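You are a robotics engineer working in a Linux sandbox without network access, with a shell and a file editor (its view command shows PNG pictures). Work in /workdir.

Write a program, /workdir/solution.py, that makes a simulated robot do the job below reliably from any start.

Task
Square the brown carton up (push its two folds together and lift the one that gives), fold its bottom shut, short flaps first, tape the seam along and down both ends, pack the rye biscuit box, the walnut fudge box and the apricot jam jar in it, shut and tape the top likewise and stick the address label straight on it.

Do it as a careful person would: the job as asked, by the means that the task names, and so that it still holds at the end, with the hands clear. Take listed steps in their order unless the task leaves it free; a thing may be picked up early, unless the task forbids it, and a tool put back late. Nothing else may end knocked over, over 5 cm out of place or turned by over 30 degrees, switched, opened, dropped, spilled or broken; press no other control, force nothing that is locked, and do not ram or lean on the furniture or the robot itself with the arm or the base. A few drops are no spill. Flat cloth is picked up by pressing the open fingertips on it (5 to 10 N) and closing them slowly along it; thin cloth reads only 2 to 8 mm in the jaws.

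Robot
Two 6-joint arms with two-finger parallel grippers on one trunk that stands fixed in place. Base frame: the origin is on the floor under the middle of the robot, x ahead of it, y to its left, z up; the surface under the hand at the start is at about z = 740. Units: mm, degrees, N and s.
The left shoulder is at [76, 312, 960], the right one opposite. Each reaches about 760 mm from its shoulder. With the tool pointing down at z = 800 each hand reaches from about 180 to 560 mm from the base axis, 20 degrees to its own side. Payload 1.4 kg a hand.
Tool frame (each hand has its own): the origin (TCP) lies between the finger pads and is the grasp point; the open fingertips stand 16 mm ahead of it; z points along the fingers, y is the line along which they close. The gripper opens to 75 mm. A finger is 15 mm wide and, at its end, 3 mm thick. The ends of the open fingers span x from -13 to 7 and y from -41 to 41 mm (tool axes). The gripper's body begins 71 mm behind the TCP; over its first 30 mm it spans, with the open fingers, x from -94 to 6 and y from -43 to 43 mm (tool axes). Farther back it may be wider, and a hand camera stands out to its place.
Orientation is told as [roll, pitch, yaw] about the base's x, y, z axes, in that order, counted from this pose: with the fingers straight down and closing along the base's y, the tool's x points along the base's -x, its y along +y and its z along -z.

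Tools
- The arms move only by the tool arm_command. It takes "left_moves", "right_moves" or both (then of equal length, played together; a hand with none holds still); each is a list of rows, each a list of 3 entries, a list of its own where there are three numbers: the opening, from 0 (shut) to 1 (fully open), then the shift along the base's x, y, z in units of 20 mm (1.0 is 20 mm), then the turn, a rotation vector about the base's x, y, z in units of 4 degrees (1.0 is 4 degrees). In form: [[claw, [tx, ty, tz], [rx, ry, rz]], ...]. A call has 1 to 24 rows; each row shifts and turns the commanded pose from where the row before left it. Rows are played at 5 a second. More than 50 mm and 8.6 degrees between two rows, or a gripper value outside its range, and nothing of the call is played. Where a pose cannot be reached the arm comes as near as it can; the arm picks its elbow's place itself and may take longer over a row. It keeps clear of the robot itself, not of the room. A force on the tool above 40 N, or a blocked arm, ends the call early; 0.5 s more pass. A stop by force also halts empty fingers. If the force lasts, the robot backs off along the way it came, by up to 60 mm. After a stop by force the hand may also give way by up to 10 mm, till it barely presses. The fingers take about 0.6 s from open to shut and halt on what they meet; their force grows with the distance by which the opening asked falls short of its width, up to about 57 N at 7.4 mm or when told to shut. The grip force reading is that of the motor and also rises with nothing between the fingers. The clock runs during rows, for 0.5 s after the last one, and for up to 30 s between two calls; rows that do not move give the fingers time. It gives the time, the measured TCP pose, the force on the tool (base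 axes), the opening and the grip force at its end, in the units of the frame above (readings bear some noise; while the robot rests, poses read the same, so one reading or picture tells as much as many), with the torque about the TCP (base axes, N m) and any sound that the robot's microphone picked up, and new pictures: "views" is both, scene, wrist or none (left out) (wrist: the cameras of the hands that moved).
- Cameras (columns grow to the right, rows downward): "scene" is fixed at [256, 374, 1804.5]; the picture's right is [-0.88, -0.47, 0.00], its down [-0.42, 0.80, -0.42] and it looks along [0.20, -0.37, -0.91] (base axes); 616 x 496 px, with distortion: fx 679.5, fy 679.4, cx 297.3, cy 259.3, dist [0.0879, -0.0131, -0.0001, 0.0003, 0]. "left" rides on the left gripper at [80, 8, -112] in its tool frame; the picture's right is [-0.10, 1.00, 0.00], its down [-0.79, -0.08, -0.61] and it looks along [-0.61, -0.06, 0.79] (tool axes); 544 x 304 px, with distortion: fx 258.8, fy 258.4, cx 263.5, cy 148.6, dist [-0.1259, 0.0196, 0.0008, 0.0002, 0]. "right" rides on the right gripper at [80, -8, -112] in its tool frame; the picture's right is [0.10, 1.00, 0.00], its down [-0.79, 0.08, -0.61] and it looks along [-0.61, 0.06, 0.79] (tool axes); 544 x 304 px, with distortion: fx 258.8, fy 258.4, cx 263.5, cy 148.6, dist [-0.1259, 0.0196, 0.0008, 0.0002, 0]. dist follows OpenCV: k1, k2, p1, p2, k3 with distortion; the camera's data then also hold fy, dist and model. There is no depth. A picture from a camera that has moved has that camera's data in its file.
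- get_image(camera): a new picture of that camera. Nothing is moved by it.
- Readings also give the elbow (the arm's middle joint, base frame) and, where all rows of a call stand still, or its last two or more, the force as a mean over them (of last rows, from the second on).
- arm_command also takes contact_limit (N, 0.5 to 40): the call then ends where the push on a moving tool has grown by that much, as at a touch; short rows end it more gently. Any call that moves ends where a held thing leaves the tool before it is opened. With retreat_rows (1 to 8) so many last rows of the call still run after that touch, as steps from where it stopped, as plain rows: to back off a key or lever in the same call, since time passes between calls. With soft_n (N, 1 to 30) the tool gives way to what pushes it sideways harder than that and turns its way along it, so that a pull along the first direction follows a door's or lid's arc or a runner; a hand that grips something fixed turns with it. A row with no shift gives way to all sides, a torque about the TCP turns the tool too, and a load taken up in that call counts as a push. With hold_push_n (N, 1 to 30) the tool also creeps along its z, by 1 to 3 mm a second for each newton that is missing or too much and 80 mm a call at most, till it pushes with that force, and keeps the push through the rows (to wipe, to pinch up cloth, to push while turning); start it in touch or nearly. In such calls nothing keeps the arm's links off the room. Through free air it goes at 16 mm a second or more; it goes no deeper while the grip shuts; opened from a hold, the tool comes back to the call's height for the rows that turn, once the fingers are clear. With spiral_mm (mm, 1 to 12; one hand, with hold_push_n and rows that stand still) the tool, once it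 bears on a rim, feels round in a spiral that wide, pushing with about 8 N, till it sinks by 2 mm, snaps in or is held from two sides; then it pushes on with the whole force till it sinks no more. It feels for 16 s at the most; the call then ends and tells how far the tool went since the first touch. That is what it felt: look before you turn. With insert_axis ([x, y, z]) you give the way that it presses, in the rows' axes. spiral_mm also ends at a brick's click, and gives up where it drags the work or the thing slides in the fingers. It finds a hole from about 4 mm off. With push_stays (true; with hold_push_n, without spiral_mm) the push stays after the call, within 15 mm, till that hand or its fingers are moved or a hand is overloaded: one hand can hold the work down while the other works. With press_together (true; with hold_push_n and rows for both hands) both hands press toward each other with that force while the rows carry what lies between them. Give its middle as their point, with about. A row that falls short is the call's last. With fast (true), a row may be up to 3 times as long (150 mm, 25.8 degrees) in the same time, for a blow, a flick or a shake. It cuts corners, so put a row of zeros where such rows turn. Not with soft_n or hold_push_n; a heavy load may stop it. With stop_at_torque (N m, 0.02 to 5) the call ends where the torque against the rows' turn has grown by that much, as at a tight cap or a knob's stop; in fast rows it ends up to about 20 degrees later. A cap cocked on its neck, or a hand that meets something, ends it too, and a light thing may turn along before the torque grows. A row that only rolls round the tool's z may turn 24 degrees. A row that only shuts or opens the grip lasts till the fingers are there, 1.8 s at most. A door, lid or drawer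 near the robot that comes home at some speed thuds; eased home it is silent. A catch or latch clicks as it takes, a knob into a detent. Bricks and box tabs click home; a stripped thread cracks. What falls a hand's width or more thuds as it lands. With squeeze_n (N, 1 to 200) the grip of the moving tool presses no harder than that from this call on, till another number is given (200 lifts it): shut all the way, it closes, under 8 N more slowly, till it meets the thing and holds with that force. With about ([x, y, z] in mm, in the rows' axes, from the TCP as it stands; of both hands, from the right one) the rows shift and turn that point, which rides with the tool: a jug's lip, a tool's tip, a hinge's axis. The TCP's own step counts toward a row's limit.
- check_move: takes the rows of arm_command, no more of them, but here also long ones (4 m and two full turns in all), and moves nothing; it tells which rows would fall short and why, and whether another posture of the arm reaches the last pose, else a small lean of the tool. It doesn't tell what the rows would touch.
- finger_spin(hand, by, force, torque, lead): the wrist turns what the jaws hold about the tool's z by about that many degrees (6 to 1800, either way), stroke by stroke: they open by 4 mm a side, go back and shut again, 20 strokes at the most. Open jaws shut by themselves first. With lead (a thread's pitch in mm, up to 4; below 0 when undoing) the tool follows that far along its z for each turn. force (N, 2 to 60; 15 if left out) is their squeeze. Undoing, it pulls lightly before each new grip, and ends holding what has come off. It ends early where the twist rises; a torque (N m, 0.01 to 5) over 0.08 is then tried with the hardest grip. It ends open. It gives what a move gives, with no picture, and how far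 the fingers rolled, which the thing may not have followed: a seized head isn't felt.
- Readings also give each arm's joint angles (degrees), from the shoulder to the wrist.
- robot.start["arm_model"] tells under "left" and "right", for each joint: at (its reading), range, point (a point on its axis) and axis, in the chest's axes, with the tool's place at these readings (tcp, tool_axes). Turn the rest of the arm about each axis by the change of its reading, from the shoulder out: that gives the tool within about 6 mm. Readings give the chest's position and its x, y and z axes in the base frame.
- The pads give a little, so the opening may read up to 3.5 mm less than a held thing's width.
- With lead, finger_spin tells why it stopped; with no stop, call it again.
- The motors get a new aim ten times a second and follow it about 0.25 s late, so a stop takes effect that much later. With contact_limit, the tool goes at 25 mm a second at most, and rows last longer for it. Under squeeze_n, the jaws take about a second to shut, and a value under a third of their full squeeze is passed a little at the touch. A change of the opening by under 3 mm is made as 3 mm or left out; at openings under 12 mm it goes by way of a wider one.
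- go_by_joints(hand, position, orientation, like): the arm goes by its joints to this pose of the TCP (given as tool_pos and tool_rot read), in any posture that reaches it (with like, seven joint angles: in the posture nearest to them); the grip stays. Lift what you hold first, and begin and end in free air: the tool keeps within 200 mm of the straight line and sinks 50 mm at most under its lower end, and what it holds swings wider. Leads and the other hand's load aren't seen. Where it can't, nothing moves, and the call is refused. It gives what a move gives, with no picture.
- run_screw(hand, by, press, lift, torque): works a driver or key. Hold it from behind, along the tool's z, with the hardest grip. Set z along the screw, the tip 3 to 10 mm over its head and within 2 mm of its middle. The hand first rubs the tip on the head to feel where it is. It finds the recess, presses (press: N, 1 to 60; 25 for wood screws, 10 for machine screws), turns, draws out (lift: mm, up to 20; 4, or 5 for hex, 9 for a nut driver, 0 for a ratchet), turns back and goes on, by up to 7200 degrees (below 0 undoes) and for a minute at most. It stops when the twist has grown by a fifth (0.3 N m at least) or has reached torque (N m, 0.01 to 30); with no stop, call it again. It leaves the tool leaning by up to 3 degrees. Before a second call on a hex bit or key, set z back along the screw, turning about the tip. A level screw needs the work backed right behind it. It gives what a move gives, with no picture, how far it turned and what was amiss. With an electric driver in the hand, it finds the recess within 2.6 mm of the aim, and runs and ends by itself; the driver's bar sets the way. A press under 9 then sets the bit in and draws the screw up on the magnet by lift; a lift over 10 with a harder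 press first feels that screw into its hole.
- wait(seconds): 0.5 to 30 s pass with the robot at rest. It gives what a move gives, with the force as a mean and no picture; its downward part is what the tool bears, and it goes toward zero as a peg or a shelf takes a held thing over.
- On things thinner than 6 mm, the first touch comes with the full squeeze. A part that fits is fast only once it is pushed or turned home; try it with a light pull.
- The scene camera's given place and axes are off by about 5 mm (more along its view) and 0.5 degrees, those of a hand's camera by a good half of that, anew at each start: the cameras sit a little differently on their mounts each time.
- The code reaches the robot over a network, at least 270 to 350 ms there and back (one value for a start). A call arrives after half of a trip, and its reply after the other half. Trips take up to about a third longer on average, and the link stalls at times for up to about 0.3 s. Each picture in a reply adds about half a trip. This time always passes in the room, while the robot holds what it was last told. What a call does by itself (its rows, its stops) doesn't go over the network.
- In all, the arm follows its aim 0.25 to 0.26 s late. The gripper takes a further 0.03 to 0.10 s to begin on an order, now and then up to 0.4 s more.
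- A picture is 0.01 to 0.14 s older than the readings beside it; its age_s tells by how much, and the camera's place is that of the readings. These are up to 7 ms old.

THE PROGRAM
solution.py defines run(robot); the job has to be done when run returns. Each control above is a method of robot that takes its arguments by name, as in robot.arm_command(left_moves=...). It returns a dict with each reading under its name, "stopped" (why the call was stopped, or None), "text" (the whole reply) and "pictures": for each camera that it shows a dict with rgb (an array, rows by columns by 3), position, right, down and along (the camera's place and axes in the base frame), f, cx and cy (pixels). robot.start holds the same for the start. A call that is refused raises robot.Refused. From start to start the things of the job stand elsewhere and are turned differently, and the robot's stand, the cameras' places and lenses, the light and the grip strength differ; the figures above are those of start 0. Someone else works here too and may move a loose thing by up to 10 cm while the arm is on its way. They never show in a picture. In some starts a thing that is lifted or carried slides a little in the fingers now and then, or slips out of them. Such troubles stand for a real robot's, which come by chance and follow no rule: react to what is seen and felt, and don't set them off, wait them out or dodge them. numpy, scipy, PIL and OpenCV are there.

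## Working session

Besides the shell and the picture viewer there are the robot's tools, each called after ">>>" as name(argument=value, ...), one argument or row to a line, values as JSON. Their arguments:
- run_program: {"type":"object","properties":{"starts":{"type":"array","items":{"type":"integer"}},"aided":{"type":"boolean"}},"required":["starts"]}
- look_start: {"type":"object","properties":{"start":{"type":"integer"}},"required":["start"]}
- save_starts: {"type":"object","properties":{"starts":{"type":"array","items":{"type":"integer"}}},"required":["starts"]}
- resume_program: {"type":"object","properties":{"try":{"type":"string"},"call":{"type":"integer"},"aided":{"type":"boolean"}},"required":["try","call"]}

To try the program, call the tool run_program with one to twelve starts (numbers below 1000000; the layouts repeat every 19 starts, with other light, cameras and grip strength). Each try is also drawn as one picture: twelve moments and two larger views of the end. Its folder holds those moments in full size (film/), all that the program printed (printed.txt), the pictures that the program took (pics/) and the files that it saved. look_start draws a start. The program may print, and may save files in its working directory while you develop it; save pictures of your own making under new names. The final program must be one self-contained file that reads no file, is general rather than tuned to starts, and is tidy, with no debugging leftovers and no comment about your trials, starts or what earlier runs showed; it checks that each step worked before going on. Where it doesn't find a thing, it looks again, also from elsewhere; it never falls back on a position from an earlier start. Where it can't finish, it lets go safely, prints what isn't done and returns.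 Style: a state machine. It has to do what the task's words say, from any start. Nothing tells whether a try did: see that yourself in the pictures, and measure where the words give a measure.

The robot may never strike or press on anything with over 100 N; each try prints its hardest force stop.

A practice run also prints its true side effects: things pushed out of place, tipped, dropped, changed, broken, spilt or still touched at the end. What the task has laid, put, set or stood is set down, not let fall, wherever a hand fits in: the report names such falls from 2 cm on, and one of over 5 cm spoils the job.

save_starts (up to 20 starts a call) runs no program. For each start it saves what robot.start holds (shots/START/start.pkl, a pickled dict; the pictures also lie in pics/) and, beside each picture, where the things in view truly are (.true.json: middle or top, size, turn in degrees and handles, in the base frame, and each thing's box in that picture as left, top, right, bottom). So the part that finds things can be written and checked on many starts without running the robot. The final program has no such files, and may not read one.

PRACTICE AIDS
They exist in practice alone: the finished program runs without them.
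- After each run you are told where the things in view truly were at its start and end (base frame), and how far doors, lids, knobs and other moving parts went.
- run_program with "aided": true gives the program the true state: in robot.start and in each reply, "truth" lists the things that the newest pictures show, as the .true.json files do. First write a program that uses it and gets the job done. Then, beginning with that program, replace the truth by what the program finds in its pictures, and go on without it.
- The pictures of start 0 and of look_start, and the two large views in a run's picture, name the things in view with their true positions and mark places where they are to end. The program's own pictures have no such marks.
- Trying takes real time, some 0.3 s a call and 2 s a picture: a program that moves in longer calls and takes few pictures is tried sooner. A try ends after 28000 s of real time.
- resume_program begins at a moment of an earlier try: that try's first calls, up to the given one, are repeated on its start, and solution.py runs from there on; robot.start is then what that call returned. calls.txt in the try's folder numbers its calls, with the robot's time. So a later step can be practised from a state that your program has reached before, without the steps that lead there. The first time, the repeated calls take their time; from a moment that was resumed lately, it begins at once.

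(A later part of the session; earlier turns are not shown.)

```bash
cd /workdir; cat src/c_poses.py src/d_job.py
```

```text
# ---------------------------------------------------------------- how the hands meet the carton

def touching(hand, point, R, force, grip=0, tip=None):
    """The pose that puts a point of the fingertips on that point and pushes there."""
    pose = Pose(point - R @ (tip_corner(R, force, grip) if tip is None else tip), R, grip)
    return pushing(hand, pose, (force, point))


def gun_grip(roller, axes, grip=0):
    """The right hand on the handle of the gun, with the hand's camera over the roll."""
    return Pose(roller + axes @ vec(-175, 33.5, -5), axes @ np.diag([1., -1, -1]) @ rot(Y, 8), grip)


def gun_balls():
    """Balls that cover the gun, in the axes of the hand that holds it."""
    parts = ([(x, 33.5, 0, 17) for x in range(-283, -155, 20)] + [(0, 0, z, 14) for z in (-16, 0, 16)]
             + [(-103.5 + 36 * cos(t), 58.5 + 36 * sin(t), z, 21) for t in range(0, 360, 45) for z in (-10, 10)]
             + [(-30, 21, z, 16) for z in (-14, 14)])
    grip = gun_grip(np.zeros(3), np.eye(3))
    return [(*((part[:3] - grip.p) @ grip.R), part[3]) for part in parts]


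class Sleeve:
    """The carton while it lies: u runs from its left fold to the right one, v away from the robot."""

    def __init__(self, x, y, yaw, along=0, pitches=(0, 0)):
        self.u, self.v = heading(yaw), heading(yaw + 90)
        self.origin = vec(x, y, TABLE) + self.v * along
        self.upright = rot(Z, yaw + 90) @ DOWN
        self.pitch = {hand: rot(self.u, pitch) for hand, pitch in zip(HANDS, pitches)}

    def finger(self, hand, u, z, force=0, lean=TAPER):
        """A shut hand's lowest edge at that place; leaning by its taper, it meets both layers of a fold."""
        side = SIDE[hand]
        R = self.pitch[hand] @ rot(self.v, -side * lean) @ self.upright
        tip = vec(np.interp(R[2, 0], (-.1, .1), (7, -13)), 3 * side, 16)
        return touching(hand, self.origin + self.u * (u - 6 * side) + Z * z, R, side * force * self.u, 0, tip)

    def beside(self, z):
        return {'left': self.finger('left', -112, z), 'right': self.finger('right', 262, z)}

    def squeezed(self, angle, force, rock=0):
        """Both folds pushed together while the right one rises."""
        lean = np.interp(angle, (40, 90), (TAPER, 28)) + rock
        return {'left': self.finger('left', -101 + .15 * force, 1, force, lean),
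                'right': self.finger('right', 101 + 150 * cos(angle) + 3 * sin(angle) - .15 * force,
                                     150 * sin(angle) - 3.5 - angle / 20, force, TAPER + rock)}

    def astride(self, angle, shift, press=0, out=0):
        """The right hand's fingers on both sides of the raised fold."""
        R = rot(self.v, 24) @ self.pitch['right'] @ self.upright
        u = shift + out + 103 + (150 - 12 / sin(angle)) * cos(angle)
        tip = vec(np.interp(R[2, 0], (-.1, .1), (7, -13)), -22, 16)
        return Pose(self.origin + self.u * u + Z * (150 * sin(angle) - 11 - press) - R @ tip, R, 44 / OPENING)

    def opened(self, angle, shift):
        lean = np.interp(angle, (40, 90), (TAPER, 30))
        return {'left': self.finger('left', shift - 102, 4, 0, lean), 'right': self.astride(angle, shift)}


def flap_pinch(hinge, azimuth, angle, grip=0, reach=52):
    """The right hand on a flap that leans toward it, at that angle over the level."""
    along = heading(azimuth, angle)
    return Pose(hinge - along * reach, frame(along, x=heading(azimuth - 90)), grip)


def scooping(hinge, azimuth, angle):
    """The way on which the right hand's lower finger gets under a level flap."""
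    pinch = flap_pinch(hinge, azimuth, angle, .85)
    lower = pinch.R[:, 2] * 16 - heading(azimuth, angle - 90) * pinch.grip * OPENING / 2
    return [pinch._replace(p=hinge - heading(azimuth) * out + Z * z - lower)
            for out, z in ((92, 35), (92, -14), (66, -24))] + [pinch]


def crease(angle, reach):
    """The force that holds a flap at that angle."""
    return np.interp(angle, (0, 12, 100), (0, 340, 420)) / reach


class Rim:
    """The upright carton's upper end: s runs along the seam to the near end, o to the left, z up from the hinges."""

    def __init__(self, end, x, y, seam, skew=0):
        self.end, self.seam, self.skew = end, seam, skew
        self.middle, self.axes = vec(x, y, RIM[end]), seam_axes(seam)
        self.a, self.d = self.axes[:, 0], self.axes[:, 1]

    def at(self, s, o, z):
        return self.middle + self.axes @ vec(s, o, z)

    def way(self, s, o, z):
        return self.axes @ vec(s, o, z)

    def flap(self, name, angle, reach, along, gap):
        """A point on the outer face of a flap, and the direction that folds it."""
        across = self.way(sin(self.skew), cos(self.skew), 0)
        sign = 1 if name in ('near', 'left') else -1
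        if name in ('near', 'far'):
            hinge, out = self.at(sign * LONG, 0, -4) + across * along, sign * np.cross(Z, across)
        else:
            hinge, out = self.at(along, 0, 0) + sign * WIDE * across, sign * self.d
        normal = out * cos(angle) + Z * sin(angle)
        return hinge + (Z * cos(angle) - out * sin(angle)) * reach + normal * gap, -normal

    def from_near(self, dip, roll=0):
        return rot(self.a, roll) @ frame(heading(self.seam + 180, dip), y=self.d)

    def from_right(self, dip, roll=0):
        return rot(self.d, roll) @ frame(heading(self.seam - 90, dip), y=self.a)

    def tipped(self, tilt, last_angle, lift=0):
        """The right hand on the left flap while the carton is tilted on the lower edge of its right side."""
        hinge = self.at(0, 154 * sin(tilt) - 181 * cos(tilt) - WIDE, 181 * sin(tilt) + 154 * cos(tilt) - 182 + lift)
        return flap_pinch(hinge, self.seam - 90, np.interp(tilt, (55, 90), (70, last_angle)))

    def spreading(self, out, z, force=0):
        """Both hands inside, bearing outward on the long flaps."""
        left, right, half = self.from_near(58, 18), self.from_right(52), WIDE * cos(self.skew) + out
        return {'left': touching('left', self.at(15, half, z), left, self.d * force, 0, vec(-3, 11, -12)),
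                'right': touching('right', self.at(15, -half, z), right, -self.d * force, 0, vec(7, 0, -12))}

    def on_near(self, angle, gap=0, reach=None, effort=1):
        reach = reach or np.interp(angle, (50, 90), (61, 50))
        point, way = self.flap('near', angle, reach, np.interp(angle, (45, 80), (-5, 16)), gap)
        R = self.from_near(np.interp(angle, (15, 45, 85), (22, 32, 44)), np.interp(angle, (30, 80), (0, 6)))
        return touching('left', point, R, way * (crease(angle, reach) * effort + .01))

    def on_far(self, angle, gap=0):
        point, way = self.flap('far', angle, 60, np.interp(angle, (35, 70), (-5, -32)), gap)
        R = self.from_right(np.interp(angle, (0, 40, 90), (42, 50, 67)), np.interp(angle, (0, 60), (12, 20)))
        return touching('right', point, R, way * crease(angle, 60), 1, vec(7, -37.5, 16))

    def fork(self, z, roll=0, force=(0, 0, 0)):
        """The right hand's open fingers, one on each short flap."""
        R = self.from_right(70, roll)
        return pushing('right', Pose(self.at(-38.5, -36, z) - R @ vec(7, -38.5, 16), R, 1),
                       (self.way(*force), self.at(0, -36, z)))

    def pinch_left(self, angle, grip=0, back=0, lower=3, dip=None):
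        """The left hand's fingers round the near edge of the left flap."""
        bend = rot(self.a, -angle)
        R = bend @ self.from_near(dip or (30 if self.end == 'top' else 22))
        hinge = self.at(88 + WIDE * sin(self.skew), WIDE * cos(self.skew), -lower)
        return Pose(hinge + bend @ Z * 54 - R[:, 2] * back, R, grip)

    def on_left(self, angle, gap=0, effort=0, force=(0, 0, 0)):
        point, way = self.flap('left', angle, 60, 66, gap)
        push = way * crease(angle, 60) * effort + self.way(*force)
        return touching('left', point, self.from_near(45, 14), push, 0, vec(7, 0, 16))

    def on_right(self, angle, gap=0, effort=0, force=(0, 0, 0)):
        point, way = self.flap('right', angle, 60, np.interp(angle, (20, 45, 70, 90), (48, 35, 12, 0)), gap)
        R = self.from_right(np.interp(angle, (15, 45, 90), (18, 32, 52)), 15)
        push = way * crease(angle, 60) * effort + self.way(*force)
        return touching('right', point, R, push, 0, tip_corner(R, way))

    def holding(self, z, force=0, o=0, grip=.8):
        """The left hand's open fingers, one on each long flap."""
        return touching('left', self.at(80, o, z), self.from_near(52), -Z * force, grip, vec(7, 0, 16))

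    def holding_aside(self, z, force=0):
        """The left hand on the taped part of the left flap, leaning out of the gun's way."""
        R = frame(self.way(-.7, -.8, -1), x=self.a)
        return touching('left', self.at(20, 55, z), R, -Z * (force + .01))

    def taping(self, s, z, lean, along=0, up=0, o=0):
        """The gun's roller at that place, its handle leaning toward the near end."""
        roller, x = self.at(s, o, z), -self.a * sin(lean) - Z * cos(lean)
        axes = np.column_stack([x, np.cross(x, self.d), -self.d])
        return pushing('right', gun_grip(roller, axes),
                       (self.way(along, 0, up), roller), (Z * 4.5, roller + axes @ vec(-120, 45, 0)))

    def between(self, s, z, gap=0, force=0, weight=0):
        """A fingertip of each hand on the long walls, so that the carton can swing between them."""
        axes = {'left': frame(self.way(-.58, -.66, -.48), y=self.way(0, 1, -.6)),
                'right': frame(self.way(.3, .8, -.5), y=self.a)}
        return {hand: touching(hand, self.at(s, SIDE[hand] * (WIDE + 2 + gap), z - self.middle[2]), R,
                               -SIDE[hand] * self.d * force + Z * weight, 0, tip_corner(R, -SIDE[hand] * self.d))
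                for hand, R in axes.items()}

    def inside(self, s, o, z, dip, tilt=0):
        """The left hand over or in the carton, leaning so that its fingers point to the left."""
        return Pose(self.at(s, o, z - self.middle[2]), self.from_near(dip, -tilt))


# ---------------------------------------------------------------- the job

THINGS = ('flat carton', 'feeder', 'gun', RYE, FUDGE, JAR)
UNKNOWN = [block((400, 0, 780), (600, 1400, 80)), block((700, 0, 900), (300, 900, 400))]
# Where a hand's camera looks from and at, counted from the things on its side, and the roll of its wrist.
VIEWS = (((60, 60, 330), (0, 50, 0), 0), ((-130, 110, 300), (20, 0, 0), 80), ((90, -110, 280), (0, 0, 0), -50),
         ((-60, -100, 300), (0, 40, 0), -90), ((30, 90, 260), (-20, -90, 0), 60), ((110, 20, 250), (-20, -20, 0), 0))
# The roller's place along the seam and over it, the gun's lean, and its push along the seam and upward.
TAPE_START = ((-116, -50, 12, 10), (-116, -25, 12, 6, 2), (-116, 0, 12, 5, 2), (-112, 25, 10, 2, 1),
              (-95, 28, 8, 2), (-85, 15, 6, 2, -6), (-50, 14, 5, 2, -8), (-15, 14, 5, 2, -8))
TAPE_END = ((20, 14, 15, 1, -7), (55, 14, 30, 1, -7), (85, 14, 45, 1, -6), (104, 14, 55, 0, -3),
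            (132, -5, 59), (132, -30, 59), (116, -35, 59, -4), (116, -62, 59, -5))
TAPE_CUT = ((117, -60, 48, -3), (118, -58, 38, -3), (120, -56, 30, -3))


class Job:
    def __init__(self, robot):
        self.arms = Arms(robot)
        self.world = World(self.arms)
        self.state, self.end, self.tries = 'survey', 'bottom', Counter()
        self.scene = View('scene', robot.start['pictures']['scene'], {})
        self.parks, self.leaflet, self.place, self.settled = {}, None, None, False

    def run(self):
        while self.state != 'done':
            self.step()

    def step(self):
        self.state = getattr(self, self.state)()

    # ------------------------------------------------------------ moving and looking

    def travel(self, hand, pose, *but, **options):
        self.arms.travel(hand, pose, self.world.blocks(*but), **options)

    def choose_park(self, hand):
        """A place at the side from which the arm hides little from the scene camera."""
        side = SIDE[hand]
        rays = np.array([(x, y, TABLE) for x in range(250, 700, 50) for y in range(-450, 451, 50)]) - self.scene.eye
        parks = [Pose(vec(x, y * side, 955), rot(Z, yaw * side) @ DOWN, 1)
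                 for x, y, yaw in ((270, 520, 45), (200, 560, 60), (110, 580, 80), (20, 580, 98))]
        return min(parks, key=lambda park: (self.scene.cast(rays, arm_blocks(hand, park, 10))[0] >= 0).sum())

    def park(self, *hands):
        for hand in hands:
            if norm(self.arms.goal(hand).p - self.parks[hand].p) > 30:
                self.travel(hand, self.parks[hand])

    def viewpoint(self, hand, eye, target, wrist=0, grip=1):
        """A free pose that shows the target from about there, with the wrist rolled about as asked."""
        best, blocks = (-np.inf, None), self.world.blocks()
        for share in (0, .2, .4, .7):
            poses = [looking(hand, eye + (vec(380, 260 * SIDE[hand], 1050) - eye) * share, target, roll)
                     for roll in range(0, 360, 15)]
            q, spare = map(np.array, zip(*(solve(hand, pose.p, pose.R) for pose in poses)))
            free = (spare > 3) & (self.arms.clearance(hand, q, grip, blocks).min(1) > 25)
            score = np.where(free, -np.abs(q[:, 5] - wrist) - 75 * share, -np.inf)
            if score.max() > best[0]:
                best = (score.max(), poses[score.argmax()]._replace(grip=grip))
        return best[1]

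    def view_from(self, hand, eye, target, wrist=0):
        pose = self.viewpoint(hand, eye, target, wrist)
        if pose is not None:
            self.travel(hand, pose)
        return self.world.shoot(hand)

    def look(self, name, spread, views):
        """Finds a thing again that has shifted by about the spread; tells whether its edges show there."""
        world = self.world
        before = world[name]
        world.loosen(name, spread)
        found, count = np.sum([world.observe(view, [name])[name] for view in views], 0)
        if found > .3 * count:
            return True
        world.put(name, before, spread)
        for first in views:
            if world.locate(first, name, spread):
                found, count = np.sum([world.observe(view, [name])[name] for view in views], 0)
                if found > .3 * count:
                    return True
                world.put(name, before, spread)
        return False

    def shows(self, name, rival, views):
        """What share of a thing's edges is found in the views, with its rival taken to be absent."""
        things = self.world.things
        self.world.forget(rival)
        found, count = np.sum([self.world.observe(view, [name], trial=True)[name] for view in views], 0)
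        self.world.things = things
        return found / max(count, 1)

    def shots(self, *cameras):
        return [self.world.shoot(camera) for camera in cameras]

    def rim(self):
        return Rim(self.end, *self.world[self.end][:4])

    # ------------------------------------------------------------ survey

    def search_view(self, view):
        world = self.world
        known = list(world.things)
        if known:
            world.observe(view, known)
        for name in THINGS:
            if name not in known:
                world.locate(view, name, (20, 20, 8))
        world.aim(view)
        if self.leaflet is None:
            self.leaflet = next(iter(search(view, 'leaflet')), None)
        world.fixed = UNKNOWN[1:] if self.leaflet is None else standing(LEAFLET)(*self.leaflet)

    def survey(self):
        """Finds the things, and the errors of the joints and cameras from how the views disagree."""
        world = self.world
        self.parks = {hand: self.choose_park(hand) for hand in HANDS}
        world.fixed = UNKNOWN
        self.park(*HANDS)
        world.fixed = []
        self.search_view(world.shoot('scene'))
        for hand, away in (('left', vec(0, 170, 0)), ('right', vec(50, -320, 0))):
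            middle = vec(*(world['flat carton'][:2] if 'flat carton' in world.things else (400, 80)), TABLE) + away
            mirror, fixed = vec(1, SIDE[hand], 1), world.fixed
            world.fixed = fixed + UNKNOWN[:1]
            views = [self.view_from(hand, middle + mirror * eye, middle + mirror * aim, wrist)
                     for eye, aim, wrist in VIEWS]
            self.park(hand)
            world.fixed = fixed
            world.measure_fingertips(hand, views)
            for view in views:
                self.search_view(view)
        if self.leaflet is None:
            self.search_view(self.view_from('right', vec(330, -80, 1080), vec(650, 30, 820)))
            self.park('right')
        missing = [name for name in THINGS if name not in world.things] + ['leaflet'] * (self.leaflet is None)
        if missing:
            raise Trouble('not found: ' + ', '.join(missing))
        self.arms.offsets = {hand: world[hand] for hand in HANDS}
        return 'square'

    # ------------------------------------------------------------ squaring up and standing up

    def stance(self, place, steps):
        """Where along the folds the hands are to work, and how they are to pitch, to have the most room."""
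        blocks = self.world.blocks('flat carton', 'lying carton')

        def best_pitch(hand, along):
            return max((room([{hand: step[hand]} for step in steps(Sleeve(*place, along, (pitch, pitch)))
                              if hand in step], blocks, enough=16) - abs(pitch) / 10, pitch)
                       for pitch in (0, 10, 20, 30, 40, -10, -20))

        plans = []
        for along in (-10, -25, -38, 5, 20, 35):
            spare, pitches = zip(*(best_pitch(hand, along) for hand in HANDS))
            plans.append((min(spare) - abs(along + 5) / 12, along, pitches))
        return max(plans)[1:]

    def feel_table(self, sleeve):
        """Sets the fingertips on the table beside the folds, and learns its height from that."""
        for hand in HANDS:
            if self.arms.move(**{hand: sleeve.beside(-14)[hand]}, step=1.3, contact_limit=7):
                self.world.touch_table(hand)
        self.world.settle()
        self.settled = True

    def square(self):
        """Pushes the folds together and lifts the right one, which gives."""
        arms, world = self.arms, self.world
        before = world['flat carton']
        stance = self.stance(before, lambda sleeve: [
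            sleeve.beside(45), sleeve.beside(1), sleeve.squeezed(7, 28), sleeve.squeezed(45, 12), sleeve.squeezed(90, 4)])
        sleeve = Sleeve(*before, *stance)
        for hand, pose in sleeve.beside(45).items():
            self.travel(hand, pose)
        if not self.look('flat carton', (2, 2, .5), self.shots('scene', *HANDS)):
            raise Trouble('the flat carton is not to be seen')
        if norm(world['flat carton'] - before) > 10:
            return 'square'
        arms.together([sleeve.beside(12)], step=15, learn=.8)
        if not self.settled:
            self.feel_table(sleeve)
        place = world['flat carton']
        sleeve = Sleeve(*place, *stance)
        arms.together([sleeve.beside(3)], step=7, learn=1)
        arms.together([sleeve.squeezed(2, 0), sleeve.squeezed(2, 2)], step=3)
        arms.together([sleeve.squeezed(*step) for step in (
            (2, 8), (4, 14), (7, 20), (7, 28), (8, 28, -4), (9, 28, 3), (13, 24), (20, 19), (35, 16), (50, 13), (70, 8),
            (90, 4))], step=7, swing=3)
        arms.together([sleeve.squeezed(angle, 0) for angle in range(90, 29, -10)], step=12)
        arms.move(right=[sleeve.finger('right', 250, 85), sleeve.finger('right', 245, 135)], step=15)
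        world.put('lying carton', (*place, 40, 0), (4, 4, 2, 10, 1))
        world.loosen('flat carton', (6, 6, 3))
        views = self.shots('scene', *HANDS)
        if self.shows('lying carton', 'flat carton', views) < self.shows('flat carton', 'lying carton', views):
            world.forget('lying carton')
            raise Trouble('the carton stayed flat')
        world.forget('flat carton')
        self.look('lying carton', (1, 1, 1, 1, 1), views)
        return 'overbend'

    def overbend(self):
        """Bends the walls over beyond upright so that they stay up, first sliding the carton off the goods."""
        arms, world = self.arms, self.world
        place, start = world['lying carton'][:3], world['lying carton'][3]
        shift = np.clip(place[1] + 60, 0, 150)
        sleeve = Sleeve(*place, *self.stance(place, lambda sleeve: [
            sleeve.opened(start, 0), sleeve.opened(90, shift), {'right': sleeve.astride(135, shift, 8)}]))
        arms.move(left=sleeve.finger('left', -110, 6), right=sleeve.astride(start, 0, -30, 12), step=15, learn=.8)
        arms.move(right=sleeve.astride(start, 0, 0, 12), step=8)
        arms.together([sleeve.opened(angle, shift * ramp(angle, start, 90)) for angle in np.linspace(start, 90, 9)], step=8)
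        arms.move(right=[sleeve.astride(100, shift), sleeve.astride(100, shift, 8)], step=6)
        place = place + sleeve.u * shift
        world.put('lying carton', (*place, 100, 0), 1)
        arms.move(left=[sleeve.finger('left', shift - 145, 25, 0, 30), sleeve.finger('left', shift - 175, 90, 0, 30)],
                  step=15)
        self.park('left')
        arms.move(right=[sleeve.astride(angle, shift, 8) for angle in range(100, 136, 5)], step=8)
        arms.move(right=[sleeve.astride(angle, shift, np.interp(angle, (90, 135), (-7, 2)))
                         for angle in range(135, 69, -5)] + [sleeve.astride(70, shift, -60)], step=9)
        world.put('lying carton', (*place, 79, 0), 1)
        return 'stand_up'

    def work_steps(self, rim):
        """The poses at which folding and taping that end come nearest to limits: without the gun, and with it."""
        folding = [rim.spreading(40, 64, 4), {'left': rim.on_near(0, 25), 'right': rim.on_far(0, 22)},
                   {'left': rim.on_near(97), 'right': rim.on_far(90)}, {'left': rim.pinch_left(-8, .6, 50)},
                   {'left': rim.pinch_left(70), 'right': rim.on_right(-12, 25)},
                   {'left': rim.on_left(90, force=(0, 0, -20)), 'right': rim.on_right(45, effort=1)}]
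        taping = [{'left': rim.holding(2, 18), 'right': rim.taping(-140, -50, 12)}]
        taping += [{'left': rim.holding_aside(3, 14), 'right': rim.taping(*step)}
                   for step in TAPE_END[2::2] + TAPE_END[-1:] + TAPE_CUT[-1:]]
        return folding, taping

    def choose_place(self, end):
        """Where on the table the carton leaves the arms the most room with that end up."""
        blocks = self.world.blocks('lying carton', 'bottom', 'top')
        table_edge = self.leaflet[0] - 375

        def spare(place):
            rim = Rim(end, *place)
            feet = np.array([rim.at(s, o, 760 - RIM[end]) for s in (-105, -50, 0, 50, 105) for o in (-80, 0, 80)])
            least = min(distances(feet, blocks).min() - 6, rim.at(60, -45, 0)[0] - table_edge)
            if least > -5:
                folding, taping = self.work_steps(rim)
                least = min(least, room(taping, blocks, gun_balls()))
                least = min(least, room(folding, blocks) + 5)
            return least - norm((vec(*place) - (430, 25, 149)) / (20, 20, 2))

        place = max(product((400, 425, 450), (-10, 20, 50), (144, 150, 156)), key=spare)
        for by in ((12, 15, 3), (6, 8, 1.5)):
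            place = max([place] + [place + sign * step for step in np.diag(by) for sign in (1, -1)], key=spare)
        return vec(*place)

    def stand_up(self):
        """Takes the carton by its upper bottom flap and stands it on its top flaps."""
        arms, world = self.arms, self.world
        x, y, yaw, _, _ = world['lying carton']
        middle = vec(x, y, 820)
        views = [self.view_from('right', middle + rot(Z, yaw + 90) @ vec(-190, -130, 220), middle)]
        if not self.look('lying carton', (10, 10, 4, 8, 3), self.shots('scene') + views):
            raise Trouble('the carton is not to be seen')
        x, y, yaw, angle, _ = world['lying carton']
        azimuth = yaw + 90
        hinge = vec(x, y, TABLE + 1) + heading(yaw) * WIDE * cos(angle) - heading(azimuth) * 53 + Z * 154 * sin(angle)
        blocks = world.blocks('lying carton')
        self.place = self.choose_place('bottom')
        rim = Rim('bottom', *self.place)
        dip = max((45, 52, 59, 66), key=lambda dip: room(
            [{'right': pose} for pose in scooping(hinge, azimuth, dip)], blocks, enough=10) - dip / 10)
        last = max((78, 70, 62, 54), key=lambda last: min(slack('right', rim.tipped(95, last)), 6) + last / 20)
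        way = scooping(hinge, azimuth, dip)
        self.travel('right', way[0])
        arms.move(right=way[1:], step=10)
        arms.move(right=[way[-1]._replace(grip=grip) for grip in (.5, .25, 0, 0, 0)])
        if not 1 < arms.gap('right') < 8:
            raise Trouble('the flap is not in the fingers')
        lifted = flap_pinch(hinge + heading(azimuth) * 10 + Z * 25, azimuth, dip)
        arms.move(right=[lifted, rim.tipped(55, last, 12)], step=15, swing=4, learn=.7)
        world.forget('lying carton')
        arms.move(right=[rim.tipped(tilt, last, lift) for tilt, lift in (
            (55, 4), (65, 3), (75, 2), (85, -1), (90, -7))], step=8, learn=0)
        arms.jaws('right', .6)
        arms.shift('right', -arms.goal('right').R[:, 2] * 55, step=15)
        world.put('bottom', (*self.place, angle - 90, 0, 0, (90 - last) * .4 - 4, 0), 1)
        return 'place_carton'

    def view_carton(self, spread):
        """Looks at the upright carton from the scene camera and with both hands."""
        rim = self.rim()
        target = rim.at(0, 0, -10)
        views = [self.view_from('right', rim.at(-40, -260, 170), target),
                 self.view_from('left', rim.at(230, 170, 170), target)]
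        if not self.look(self.end, spread, self.shots('scene') + views):
            raise Trouble('the carton is not to be seen')

    def place_carton(self):
        """Draws the carton by its left flap to the place that was chosen."""
        arms, world = self.arms, self.world
        self.view_carton((14, 14, 5, 4, 3, 3, 8, 3))
        state = world[self.end]
        off = state[:3] - self.place
        if norm(off[:2]) < 10 and abs(off[2]) < 2.5 or self.tries['drawn', self.end] >= 3:
            return 'fold_short'
        self.tries['drawn', self.end] += 1
        rim, goal = self.rim(), Rim(self.end, *self.place, state[3])
        self.travel('left', rim.pinch_left(state[6], .6, 55, dip=40))
        arms.move(left=rim.pinch_left(state[6], .6, lower=0, dip=40), step=10, learn=.7)
        arms.move(left=rim.pinch_left(state[6], 0, lower=0, dip=40), rest=3)
        arms.move(left=goal.pinch_left(0, lower=0, dip=40), step=8, swing=2.5, learn=1)
        arms.move(left=goal.pinch_left(0, lower=0, dip=40))
        arms.jaws('left', .5)
        arms.move(left=goal.pinch_left(0, .5, 55, dip=40), step=15)
        world.put(self.end, (*self.place, *state[3:6], min(state[6], 3), state[7]), 1)
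        return 'place_carton'

    def fold_short(self):
        return 'done'
```

```bash
cd /workdir; cat src/b_eyes.py
```

```text
# ---------------------------------------------------------------- the cameras

# How much a pixel looks like each stuff, from its lightness, red over blue and purple over green,
# all as logarithms and counted from the table's.
STUFFS = {
    'card': lambda l, r, p: (ramp(r, .14, .28) * ramp(r, 1.25, 1) * ramp(p, -.42, -.26) * ramp(p, .45, .25)
                             * ramp(l, -2.4, -1.9)),
    'blue': lambda l, r, p: ramp(r, -.13, -.3) * ramp(l, -1.9, -1.5),
    'yellow': lambda l, r, p: ramp(r, .3, .55) * ramp(p, -.2, -.36),
    'gold': lambda l, r, p: ramp(r, .12, .3) * ramp(p, .1, -.05),
    'roll': lambda l, r, p: ramp(r, .45, .7) * ramp(p, .55, .3),
    'red': lambda l, r, p: ramp(r, .25, .45) * ramp(p, .25, .45),
    'dark': lambda l, r, p: ramp(l, -.35, -.6) * ramp(r, .12, 0),
    'white': lambda l, r, p: ramp(l, -.35, 0) * ramp(r, .22, .1),
}
EDGES = [(k, np.roll([0, i, j], k)) for k in range(3) for i in (1, -1) for j in (1, -1)]
FINGERTIPS = np.array([[7, 38.8, 16], [7, -38.8, 16]])
PLAN_STEP, PLAN_CORNER, PLAN_SHAPE = 4, vec(100, -760), (200, 380)


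class View:
    """A picture, its camera, and the arms' readings when it was taken."""

    def __init__(self, camera, picture, readings, white=None):
        self.camera, self.readings = camera, readings
        self.told = Pose(vec(*picture['position']), np.column_stack([picture[k] for k in ('right', 'down', 'along')]))
        self.eye, self.R = self.told[:2]
        self.K = np.array([[picture['f'], 0, picture['cx']],
                           [0, picture.get('fy', picture['f']), picture['cy']], [0, 0, 1.]])
        self.dist = vec(*picture.get('dist', [0] * 5))
        self.rgb = np.asarray(picture['rgb'])
        self.hands, self.hidden, self.maps = readings, [], {}
        self.smooth = cv2.GaussianBlur(self.rgb.astype(np.float32), (0, 0), .8) + 6
        red, green, blue = np.moveaxis(np.log(self.smooth), -1, 0)
        colour = np.stack([np.log(self.smooth.mean(2)), red - blue, red + blue - 2 * green], -1)
        self.white = self.table_colour(colour) if white is None else white
        self.colour = (colour - self.white).astype(np.float32)

    def table_colour(self, colour):
        grid = np.mgrid[200:700:8, -600:600:8].reshape(2, -1).T
        uv = self.project(np.column_stack([grid, np.full(len(grid), TABLE)]))
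        uv = uv[self.inside(uv)].astype(int)
        seen = colour[uv[:, 1], uv[:, 0]] if len(uv) > 300 else colour.reshape(-1, 3)
        light = seen[seen[:, 0] > np.percentile(seen[:, 0], 90) - .6]
        if (light[:, 0] < 5.52).mean() > .1:
            light = light[light[:, 0] < 5.52]
        return np.median(light[light[:, 1] < np.percentile(light[:, 1], 12) + .2], 0)

    def inside(self, uv, border=1):
        return ((uv > border) & (uv < vec(*self.rgb.shape[1::-1]) - 1 - border)).all(-1)

    def project(self, points):
        local = (points - self.eye) @ self.R
        x, y = np.moveaxis(local[..., :2] / np.maximum(local[..., 2:], 1e-3), -1, 0)
        k1, k2, p1, p2, k3 = self.dist
        r = np.minimum(x * x + y * y, 3)
        bent = np.stack([x * k + 2 * p1 * x * y + p2 * (r + 2 * x * x),
                         y * k + 2 * p2 * x * y + p1 * (r + 2 * y * y)], -1)
        return np.where((r < 3)[..., None], bent * np.diag(self.K)[:2] + self.K[:2, 2], -1e4)

    def rays(self, uv):
        flat = cv2.undistortPointsIter(uv.reshape(-1, 1, 2), self.K, self.dist, None, None, (3, 20, 1e-7))
        rays = np.column_stack([flat.reshape(-1, 2), np.ones(len(flat))]) @ self.R.T
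        return rays / norm(rays)[:, None]

    def like(self, stuff):
        if stuff not in self.maps:
            self.maps[stuff] = STUFFS[stuff](*np.moveaxis(self.colour, -1, 0)).astype(np.float32)
        return self.maps[stuff]

    @staticmethod
    def sample(image, uv):
        uv = uv.astype(np.float32)
        return cv2.remap(image, uv[..., 0], uv[..., 1], cv2.INTER_LINEAR, borderMode=cv2.BORDER_REPLICATE)

    def uncovered(self, blocks):
        """1 where the picture shows none of the blocks."""
        mask = np.ones(self.rgb.shape[:2], np.uint8)
        signs = np.array([(i, j, k) for i in (1, -1) for j in (1, -1) for k in (1, -1)])
        for b in blocks:
            local = (b.mid + (signs * b.half) @ b.axes.T - self.eye) @ self.R
            if local[:, 2].max() > 15:
                uv = local[:, :2] / np.maximum(local[:, 2:], 15) * np.diag(self.K)[:2] + self.K[:2, 2]
                cv2.fillConvexPoly(mask, cv2.convexHull(uv.astype(np.int32)), 0)
        return mask.astype(np.float32)

    def plan(self, image, height, covers=()):
        """The image as seen from straight above at that height, and where it is valid."""
        grid = np.moveaxis(np.indices(PLAN_SHAPE), 0, -1) * PLAN_STEP + PLAN_CORNER
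        uv = self.project(np.dstack([grid, np.full(PLAN_SHAPE, height)]))
        valid = self.inside(uv) * self.sample(self.uncovered(self.hidden + list(covers)), uv)
        return self.sample(image, uv), valid.astype(np.float32)

    def cast(self, rays, blocks):
        """The first block that each ray meets (-1 for none), how far off it is and its normal there."""
        mid, axes, half = stacked(blocks)
        origin = np.einsum('bi,bij->bj', self.eye - mid, axes)
        way = (rays @ axes.transpose(1, 0, 2).reshape(3, -1)).reshape(len(rays), -1, 3)
        way = np.where(np.abs(way) < 1e-9, 1e-9, way)
        near, far = -origin / way - half / np.abs(way), -origin / way + half / np.abs(way)
        depth = near.max(2)
        depth = np.where((depth < far.min(2)) & (depth > 0), depth, 1e9)
        first, each = depth.argmin(1), np.arange(len(rays))
        normal = axes[first, :, near[each, first].argmax(1)]
        return np.where(depth[each, first] < 1e9, first, -1), depth[each, first], normal

    def outline(self, blocks):
        """Samples on the edges that show: their block, place on it, outward normal and the stuff behind."""
        samples = []
        for i, b in enumerate(blocks):
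            scale = self.K[0, 0] / max(norm(b.mid - self.eye), 60)
            for k, middle in EDGES if b.stuff in STUFFS else ():
                count = min(int(2 * b.half[k] * scale / 7 + .5), 24)
                samples += [(i, k, *(middle + np.eye(3)[k] * ((2 * j + 1) / count - 1))) for j in range(count)]
        samples = np.array(samples).reshape(-1, 5)
        owner, along, place = samples[:, 0].astype(int), samples[:, 1].astype(int), samples[:, 2:]
        points = points_on(blocks, owner, place)
        uv, depth = self.project(points), norm(points - self.eye)
        tangent = self.project(points + stacked(blocks)[1][owner, :, along]) - uv
        keep = self.inside(uv, 3) & (norm(tangent) * depth / self.K[0, 0] > .3)
        owner, place, uv, depth, tangent = (a[keep] for a in (owner, place, uv, depth, tangent))
        if not len(owner):
            return owner, place, uv, owner
        normal = tangent[:, ::-1] * (1, -1) / norm(tangent)[:, None]
        everything = blocks + self.hidden
        (a, depth_a, face_a), (b, depth_b, face_b) = (
            self.cast(self.rays(uv + s * .25 * normal), everything) for s in (-1, 1))
        flip = depth_b < depth_a
        normal[flip] *= -1
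        a, b = np.where(flip, b, a), np.where(flip, a, b)
        stuffs = np.array([each.stuff for each in everything] + [''])
        mine = ((a == owner) | (b == owner)) & (np.abs(np.minimum(depth_a, depth_b) - depth) < 4)
        shows = (np.abs(depth_a - depth_b) > 3) | (np.abs((face_a * face_b).sum(1)) < .8) | (stuffs[a] != stuffs[b])
        keep = mine & shows & (stuffs[a] == stuffs[owner])
        return owner[keep], place[keep], normal[keep], stuffs[b][keep]

    def evidence(self, uv, normal, inner, outer, reach):
        """For each sample and half pixel along its normal: how much an edge of its kind shows there."""
        steps = np.arange(-reach - 3, reach + 3.1, .5)[None, :, None]
        tangent = normal[:, ::-1] * (1, -1)
        lines = [uv[:, None] + steps * normal[:, None] + k * tangent[:, None] for k in (-2, 0, 2)]

        def read(image):
            return sum(self.sample(image, line) for line in lines) / 3

        rgb = read(self.smooth)
        change = rgb[:, 8:-4] - rgb[:, 4:-8]
        red, green, blue = np.moveaxis(2 * change / (rgb[:, 8:-4] + rgb[:, 4:-8]), -1, 0)
        slope = np.sqrt((red + green + blue) ** 2 / 9 + 1.5 * (red - blue) ** 2 + .7 * (red + blue - 2 * green) ** 2)
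        steep = norm(change)
        peak = ramp(steep / (cv2.dilate(steep, np.ones((1, 7), np.uint8)) + 1e-6), .75, 1)
        edge = peak * slope ** 2 / (slope ** 2 + .11 ** 2)
        for stuff in set(inner):
            like = read(self.like(stuff))
            within, beyond = np.maximum(like[:, 1:-11], like[:, 3:-9]), like[:, 12:]
            fits = np.where((outer == stuff)[:, None], .6 * np.maximum(beyond, .4), 1 - .8 * beyond)
            edge = np.where((inner == stuff)[:, None], edge * within * fits, edge)
        return edge * self.inside(lines[1][:, 6:-6], 2)


def points_on(blocks, owner, place):
    mid, axes, half = stacked(blocks)
    return mid[owner] + np.einsum('nij,nj->ni', axes[owner], place * half[owner])


def fit_edges(view, model, mean, cov, random):
    """Fits the edges of model(x) to the picture, from many starts and from coarse to fine.

    Gives x, its covariance, and for each edge sample its block and whether it was found.
    """
    root, size = np.linalg.cholesky(cov), len(mean)
    best = np.zeros(size)
    for stage in range(3):
        x = mean + root @ best
        blocks = model(x)
        owner, place, normal, outer = view.outline(blocks)
        if not len(owner):
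            return mean, cov, owner, owner > 0
        uv = view.project(points_on(blocks, owner, place))
        nudged = [view.project(points_on(model(x + .01 * column), owner, place)) for column in root.T]
        slopes = np.clip(np.column_stack([((near - uv) * normal).sum(1) * 100 for near in nudged]), -99, 99)
        spread = np.percentile(norm(slopes), 80)
        reach = int(np.clip(spread * .6 / stage, 5, 14) if stage else np.clip(2.5 * spread, 6, 60))
        edge = view.evidence(uv, normal, np.array([b.stuff for b in blocks])[owner], outer, reach)
        steps, each = np.arange(-reach, reach + .1, .5), np.arange(len(owner))
        tries = best + np.vstack([np.zeros(size), random.normal(size=(40, size)) * (.2 / stage if stage else 1)])

        def under(table, shifts):
            column = np.clip(np.rint((shifts + reach) * 2).astype(int), 0, len(steps) - 1)
            return table[each, column] * (np.abs(shifts) <= reach)

        for blur in [s for s in (9, 6, 4, 4, 2.5, 2.5, 1.6, 1.6, 1, 1, 1) if s <= reach / 2.5]:
            mass, moment = (gaussian_filter1d(e, 2 * blur, mode='constant') * blur * 2.1 for e in (edge, edge * steps))
            shifts = (tries - best) @ slopes.T
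            near = under(mass, shifts)
            weight = near / (near + .3) / (2.5 * max(blur / 2, 1)) ** 2
            information = (slopes.T * weight[:, None]) @ slopes + np.eye(size)
            pull = (weight * (under(moment / (mass + 1e-6), shifts) - shifts)) @ slopes - tries
            tries = tries + np.linalg.solve(information, pull[..., None])[..., 0]
        near = under(mass, (tries - best) @ slopes.T)
        winner = np.argmax(np.log(np.minimum(near, 1) + .3).sum(1) / 3 - (tries ** 2).sum(1) / 2)
        best = tries[winner]
    return mean + root @ best, root @ np.linalg.inv(information[winner]) @ root.T, owner, near[winner] > .3


def looking(hand, eye, target, roll):
    """The tool pose that puts the hand's camera at eye and shows the target just past the fingertips."""
    side = SIDE[hand]
    camera = frame(vec(-.43, -.04 * side, .93), x=vec(-.1 * side, 1, 0))
    along = unit(target - eye)
    R = rot(along, roll) @ frame(along, x=np.cross(along, Z + .01 * X)) @ camera.T
    return Pose(eye - R @ vec(80, 8 * side, -112), R)


# ---------------------------------------------------------------- what is in the room

LONG, WIDE, FLAP = 101., 77., 75.  # from the carton's middle to its hinges; the flaps' length
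RIM = {'bottom': 922., 'top': 848.}  # height of the long hinges with that end up
GOODS = {'rye biscuit box': (115, 55, 40), 'walnut fudge box': (105, 52, 36), 'apricot jam jar': (54, 54, 50)}
RYE, FUDGE, JAR = GOODS
ROLLER = vec(141.5, -50.5, 0)  # from the middle of the gun
GUN = drum((38, 8, 2), 54, 49, 'roll') + [block((-83, -17, 0), (138, 21, 28), 'red')]
LABEL = vec(0, -30, 75)  # from the foot of the feeder
LEAFLET = [block((0, 76, 128), (430, 20, 305), 'white', rot(X, -27)), block((0, 115, 30), (430, 160, 60), 'white')]


def standing(blocks):
    return lambda x, y, yaw: moved(blocks, vec(x, y, TABLE), rot(Z, yaw))


def carton(skew, upper, lower):
    """Walls and flaps about the carton's middle, in the axes: near end, left side, up.

    The flaps come in the order near, far, left, right; None leaves them out.
    """
    across = vec(sin(skew), cos(skew), 0)
    blocks = []
    walls = ((X * LONG, across * WIDE, 4), (-X * LONG, across * WIDE, 4),
             (across * WIDE, X * LONG, 0), (-across * WIDE, X * LONG, 0))
    for i, (mid, half, lower_by) in enumerate(walls):
        out = np.cross(unit(half), Z)
        out *= np.sign(out @ mid)
        height = 53 - lower_by
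        blocks.append(sheet(mid - half - Z * height, 2 * half, Z * 2 * height))
        for up, angles in ((Z, upper), (-Z, lower)):
            if angles is not None:
                along = half - unit(half) * 2
                blocks.append(sheet(mid - along + up * height, 2 * along,
                                    FLAP * (up * cos(angles[i]) - out * sin(angles[i]))))
    return blocks


def flat_carton():
    blocks = []
    for mid, height, tilt, length, width in ((0, 1.8, 0, 202, 106), (175, 4.3, 2, 152, 98),
                                             (-24.5, 8, 2, 152, 98), (149, 10.8, 0, 202, 106)):
        for size in ((length, width, 3.5), (length - 6, width + 2 * FLAP + 1.5, 3.5)):
            blocks.append(block((mid, 0, height), size, 'card', rot(Y, -tilt)))
    return blocks


def seam_axes(seam):
    return np.column_stack([heading(seam), heading(seam - 90), Z])


def lying_carton(x, y, yaw, angle, flap):
    axes = np.column_stack([heading(yaw + 180), Z, heading(yaw - 90)])
    middle = vec(x, y, TABLE + 1) + axes @ vec(-cos(angle), sin(angle), 0) * WIDE
    return moved(carton(angle - 90, (0, 0, flap, 0), (0, 0, 0, 0)), middle, axes)


def upright_carton(end):
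    legs = (0, 0, 0, 0) if end == 'bottom' else None
    return lambda x, y, seam, skew, *flaps: moved(
        carton(skew, flaps, legs), vec(x, y, RIM[end] - 53), seam_axes(seam))


MODELS = {
    'flat carton': standing(flat_carton()),
    'lying carton': lying_carton,
    'bottom': upright_carton('bottom'),
    'top': upright_carton('top'),
    RYE: standing([block((0, 0, 19.7), (113.5, 53.5, 39.4), 'blue')]),
    FUDGE: standing([block((0, 0, 17.7), (103.5, 50.5, 35.4), 'yellow')]),
    JAR: standing(drum((0, 0, 44.5), 25.5, 10, 'gold') + drum((0, 0, 19), 24.5, 38, 'other')),
    'feeder': standing([block((0, 4, 37), (119, 109, 74), 'dark'), block(LABEL, (70, 105, .4), 'white')]),
    'gun': standing(moved(GUN, Z * 29, np.eye(3))),
}
# For the search from above: the least score, the turns to try, and patches
# (stuff, height, middle, size, weight of the rim round it).
PATTERNS = {
    'flat carton': (.5, range(-140, -39, 5), [('card', 10, (75, 0), (350, 256), 1)]),
    'leaflet': (.52, range(-126, -53, 3), [('card', 42, (102, 21), (88, 58), 1), ('card', 46, (-98, 24), (84, 58), 1),
                                           ('card', 130, (-45, 66), (80, 56), .5)]),
    'feeder': (.38, range(-140, -39, 10), [('dark', 65, (0, 4), (120, 110), .5), ('white', 75, (0, -20), (64, 80), 1)]),
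    'gun': (.38, range(-60, 91, 6), [('roll', 45, (38, 8), (96, 96), .5), ('red', 56, (38, 8), (52, 52), .5),
                                     ('red', 35, (-83, -17), (139, 24), .5)]),
    RYE: (.36, range(-180, 0, 10), [('blue', 30, (30, 0), (58, 60), .3), ('blue', 30, (-30, 0), (58, 60), .3),
                                    ('white', 40, (0, 0), (90, 36), .3)]),
    FUDGE: (.3, range(-180, 0, 10), [('yellow', 28, (27, 0), (54, 57), .3), ('yellow', 28, (-27, 0), (54, 57), .3),
                                     ('white', 36, (0, 0), (82, 34), .3)]),
    JAR: (.45, [0], [('gold', 48, (0, 0), (46, 46), 1.5), ('yellow', 48, (0, 0), (42, 42), 1.5)]),
}



def search(view, name, covers=()):
    """The places at which the picture looks most like that thing, best first."""
    least, yaws, patches = PATTERNS[name]
    plans = [view.plan(view.like(stuff), TABLE + height, covers) for stuff, height, *_ in patches]
    half = int(max(norm(np.abs(mid) + vec(*size) / 2) for *_, mid, size, _ in patches) / PLAN_STEP) + 8
    grid = np.moveaxis(np.mgrid[-half:half + 1, -half:half + 1], 0, -1) * PLAN_STEP
    scores = []
    for yaw in yaws:
        score = 1
        for (like, valid), (*_, mid, size, rim_weight) in zip(plans, patches):
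            out = (np.abs(grid @ rot(Z, yaw)[:2, :2] - mid) - vec(*size) / 2).max(-1)
            within, rim = out < 0, (out > 5) & (out < 20)
            kernel = within / within.sum() - rim_weight * rim / rim.sum()
            match = cv2.filter2D(like * valid, -1, kernel.astype(np.float32), borderType=cv2.BORDER_CONSTANT)
            score = score * np.maximum(match, 0) ** (1 / len(patches))
        scores.append(score)
    best, which = np.max(scores, 0), np.argmax(scores, 0)
    places = []
    for _ in range(3):
        i, j = np.unravel_index(best.argmax(), best.shape)
        if best[i, j] > least:
            places.append(vec(*(PLAN_CORNER + vec(i, j) * PLAN_STEP), yaws[which[i, j]]))
        cv2.circle(best, (int(j), int(i)), 14, 0, -1)
    return places


def search_outline(view, model, state, covers):
    """The state, shifted and turned to where the model's outline covers the most card."""
    height = np.mean([b.mid[2] for b in model(*state)])
    like, valid = view.plan(view.like('card'), height, covers)
    here = np.rint((state[:2] - PLAN_CORNER) / PLAN_STEP).astype(int)
    best = (0, state)
    for by in range(-32, 33, 8):
        turned = state + by * np.eye(len(state))[2]
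        within = 1 - view.plan(view.uncovered(model(*turned)), height)[0]
        within = cv2.getRectSubPix(within, (161, 161), (float(here[1]), float(here[0])))
        kernel = within - .5 * cv2.dilate(within, np.ones((11, 11)))
        match = cv2.filter2D((2 * like - 1) * valid, -1, kernel, borderType=cv2.BORDER_CONSTANT)
        match = cv2.getRectSubPix(match, (65, 65), (float(here[1]), float(here[0]))) * (1 - abs(by) / 800)
        if match.max() > best[0]:
            turned[:2] += (vec(*np.unravel_index(match.argmax(), match.shape)) - 32) * PLAN_STEP
            best = (match.max(), turned)
    return best[1]


class World:
    """One Gaussian belief about the errors of the cameras and joints and about where the things are."""

    def __init__(self, arms):
        self.arms = arms
        self.random = np.random.default_rng(0)
        self.mean, self.cov, self.slots = np.zeros(0), np.zeros((0, 0)), {}
        self.things, self.fixed, self.whites = [], [], {}
        self.put('scene', np.zeros(6), (5, 5, 8, .5, .5, .5))
        for hand in HANDS:
            self.put(hand, (0, .6, -.7, 1.2, 0, 0), (1, .35, .5, 1, 1.6, 3.5))
            self.put(hand + ' camera', np.zeros(6), (2.5, 2.5, 4, .3, .3, .3))

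    def __getitem__(self, name):
        return self.mean[self.slots[name]]

    def spread(self, name):
        return np.sqrt(np.diag(self.cov)[self.slots[name]])

    def put(self, name, value, spread):
        if name not in self.slots:
            self.slots[name] = np.arange(len(value)) + len(self.mean)
            self.mean, self.cov = np.pad(self.mean, (0, len(value))), np.pad(self.cov, (0, len(value)))
        slot = self.slots[name]
        self.mean[slot] = value
        self.cov[slot, :] = self.cov[:, slot] = 0
        self.cov[slot, slot] = np.square(spread)
        if name in MODELS and name not in self.things:
            self.things.append(name)

    def loosen(self, name, spread):
        slot = self.slots[name]
        self.cov[slot, slot] += np.square(spread)

    def forget(self, *names):
        self.things = [name for name in self.things if name not in names]

    def blocks(self, *but):
        return self.fixed + [b for name in self.things if name not in but for b in MODELS[name](*self[name])]

    def shoot(self, camera):
        picture = self.arms.robot.get_image(camera=camera)['pictures'][camera]
        return View(camera, picture, {hand: self.arms.reading(hand) for hand in HANDS})

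    def aim(self, view):
        """Sets the view's camera right; gives how its shift and turn depend on the belief."""
        camera, slopes = view.camera, np.zeros((6, len(self.mean)))
        view.hands = {hand: offset_pose(hand, reading, self[hand])._replace(grip=reading.grip)
                      for hand, reading in view.readings.items()}
        view.hidden = [b for hand in HANDS if hand != camera for b in arm_blocks(hand, view.hands[hand], 14)]
        view.eye, view.R = view.told[:2]
        mount = camera
        if camera in HANDS:
            mount, read, true = camera + ' camera', view.readings[camera], view.hands[camera]
            change = true.R @ read.R.T
            view.eye, view.R = true.p + change @ (view.eye - read.p), change @ view.R
            view.hidden += arm_blocks(camera, true, 6)[:11]
            points, axes = (part[0] for part in chain(camera, solve(camera, true.p, true.R)[0])[2:])
            slopes[:, self.slots[camera]] = np.vstack([np.radians(np.cross(axes, view.eye - points)).T, axes.T])
        slopes[:, self.slots[mount]] = np.kron(np.eye(2), view.R)
        view.eye, view.R = view.eye + view.R @ self[mount][:3], view.R @ turn(self[mount][3:])
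        return slopes

    def update(self, slopes, cov, change, cov_after):
        gain = self.cov @ slopes.T @ np.linalg.inv(cov)
        self.mean = self.mean + gain @ change
        self.cov = self.cov - gain @ (cov - cov_after) @ gain.T

    def observe(self, view, names, trial=False, model=None):
        """Refines the belief by the things' edges; gives for each how many were found, and of how many."""
        slopes = np.vstack([self.aim(view)] + [np.eye(len(self.mean))[self.slots[name]] for name in names])
        view.hidden += self.blocks(*names)
        mean = np.concatenate([np.zeros(6)] + [self[name] for name in names])
        play = (.5, .02) if view.camera == 'scene' else (.8, .25)
        cov = slopes @ self.cov @ slopes.T + np.diag(np.r_[np.repeat(play, 3) ** 2, np.full(len(mean) - 6, 1e-6)])
        cuts = np.cumsum([6] + [len(self.slots[name]) for name in names])

        def parts(x):
            return [(model or MODELS[name])(*x[a:b]) for name, a, b in zip(names, cuts, cuts[1:])]

        def seen(x):
            back = turn(-x[3:6])
            return moved(sum(parts(x), []), view.eye - back @ (view.eye + x[:3]), back)

        x, cov_after, owner, found = fit_edges(view, seen, mean, cov, self.random)
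        if not trial:
            self.update(slopes, cov, x - mean, cov_after)
        whose = np.repeat(np.arange(len(names)), [len(part) for part in parts(x)])[owner]
        return {name: (int(found[whose == i].sum()), int((whose == i).sum())) for i, name in enumerate(names)}

    def locate(self, view, name, spread=(10, 10, 6)):
        """Looks for a thing where it was and wherever it seems to be; tells whether it was found."""
        self.aim(view)
        known = name in self.things
        before = (self.mean.copy(), self.cov.copy())
        places = [self[name]] if known else []
        if name in PATTERNS:
            places += search(view, name, self.blocks(name))
        else:
            places.append(search_outline(view, MODELS[name], self[name], self.blocks(name)))
        best = (4, None)
        for place in places:
            self.put(name, place, spread)
            found, count = self.observe(view, [name], trial=True)[name]
            if found > .3 * count and found > best[0] * 1.1:
                best = (found, place)
        if best[1] is not None:
            self.put(name, best[1], spread)
            self.observe(view, [name])
        elif known:
            self.mean, self.cov = before
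        else:
            self.forget(name)
        return best[1] is not None

    def touch_table(self, hand):
        """Refines the belief by the fact that the hand's lowest fingertip is on the table."""
        reading = self.arms.reading(hand)
        q = solve(hand, reading.p, reading.R)[0] + self[hand]
        p, R, points, axes = (part[0] for part in chain(hand, q))
        tip = p + R @ tip_corner(R, -Z, reading.grip)
        slopes = np.zeros((1, len(self.mean)))
        slopes[0, self.slots[hand]] = np.radians(np.cross(axes, tip - points)[:, 2])
        self.update(slopes, slopes @ self.cov @ slopes.T + .6, vec(TABLE - tip[2]), np.zeros((1, 1)))

    def measure_fingertips(self, hand, views):
        """Finds how the camera sits on the hand from where the open fingertips show."""
        view, slot = views[0], self.slots[hand + ' camera']
        lightest = np.max([v.colour[..., 0] for v in views], 0)
        for tip in FINGERTIPS:
            slopes = self.aim(view)
            slopes[:, self.slots[hand]] = 0
            point = view.hands[hand].p + view.hands[hand].R @ tip
            uv = view.project(point)
            u, v = np.rint(uv).astype(int) - 16
            window = np.exp(lightest[v:v + 32, u:u + 32])
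            low, high = np.percentile(window, (3, 70))
            dark = window < (low + high) / 2
            rows = np.nonzero(dark.sum(1) >= 2)[0]
            if high < 1.6 * low or not 0 < rows[0] < 28:
                continue
            shown = vec(u + np.nonzero(dark[rows[0] + 1])[0].mean(), v + rows[0])
            motions = np.vstack([-np.eye(3), -np.radians(np.cross(np.eye(3), point - view.eye))])
            slopes = (view.project(point + motions) - uv).T @ slopes
            cov = slopes @ self.cov @ slopes.T + .7 * np.eye(2)
            self.update(slopes, cov, shown - uv, np.zeros((2, 2)))

    def settle(self):
        """Hands the joints' offsets to the arms, and takes the cameras as known from now on."""
        for name in ['scene', *HANDS, *(hand + ' camera' for hand in HANDS)]:
            self.put(name, self[name], 1e-3)
        self.arms.offsets = {hand: self[hand] for hand in HANDS}
```

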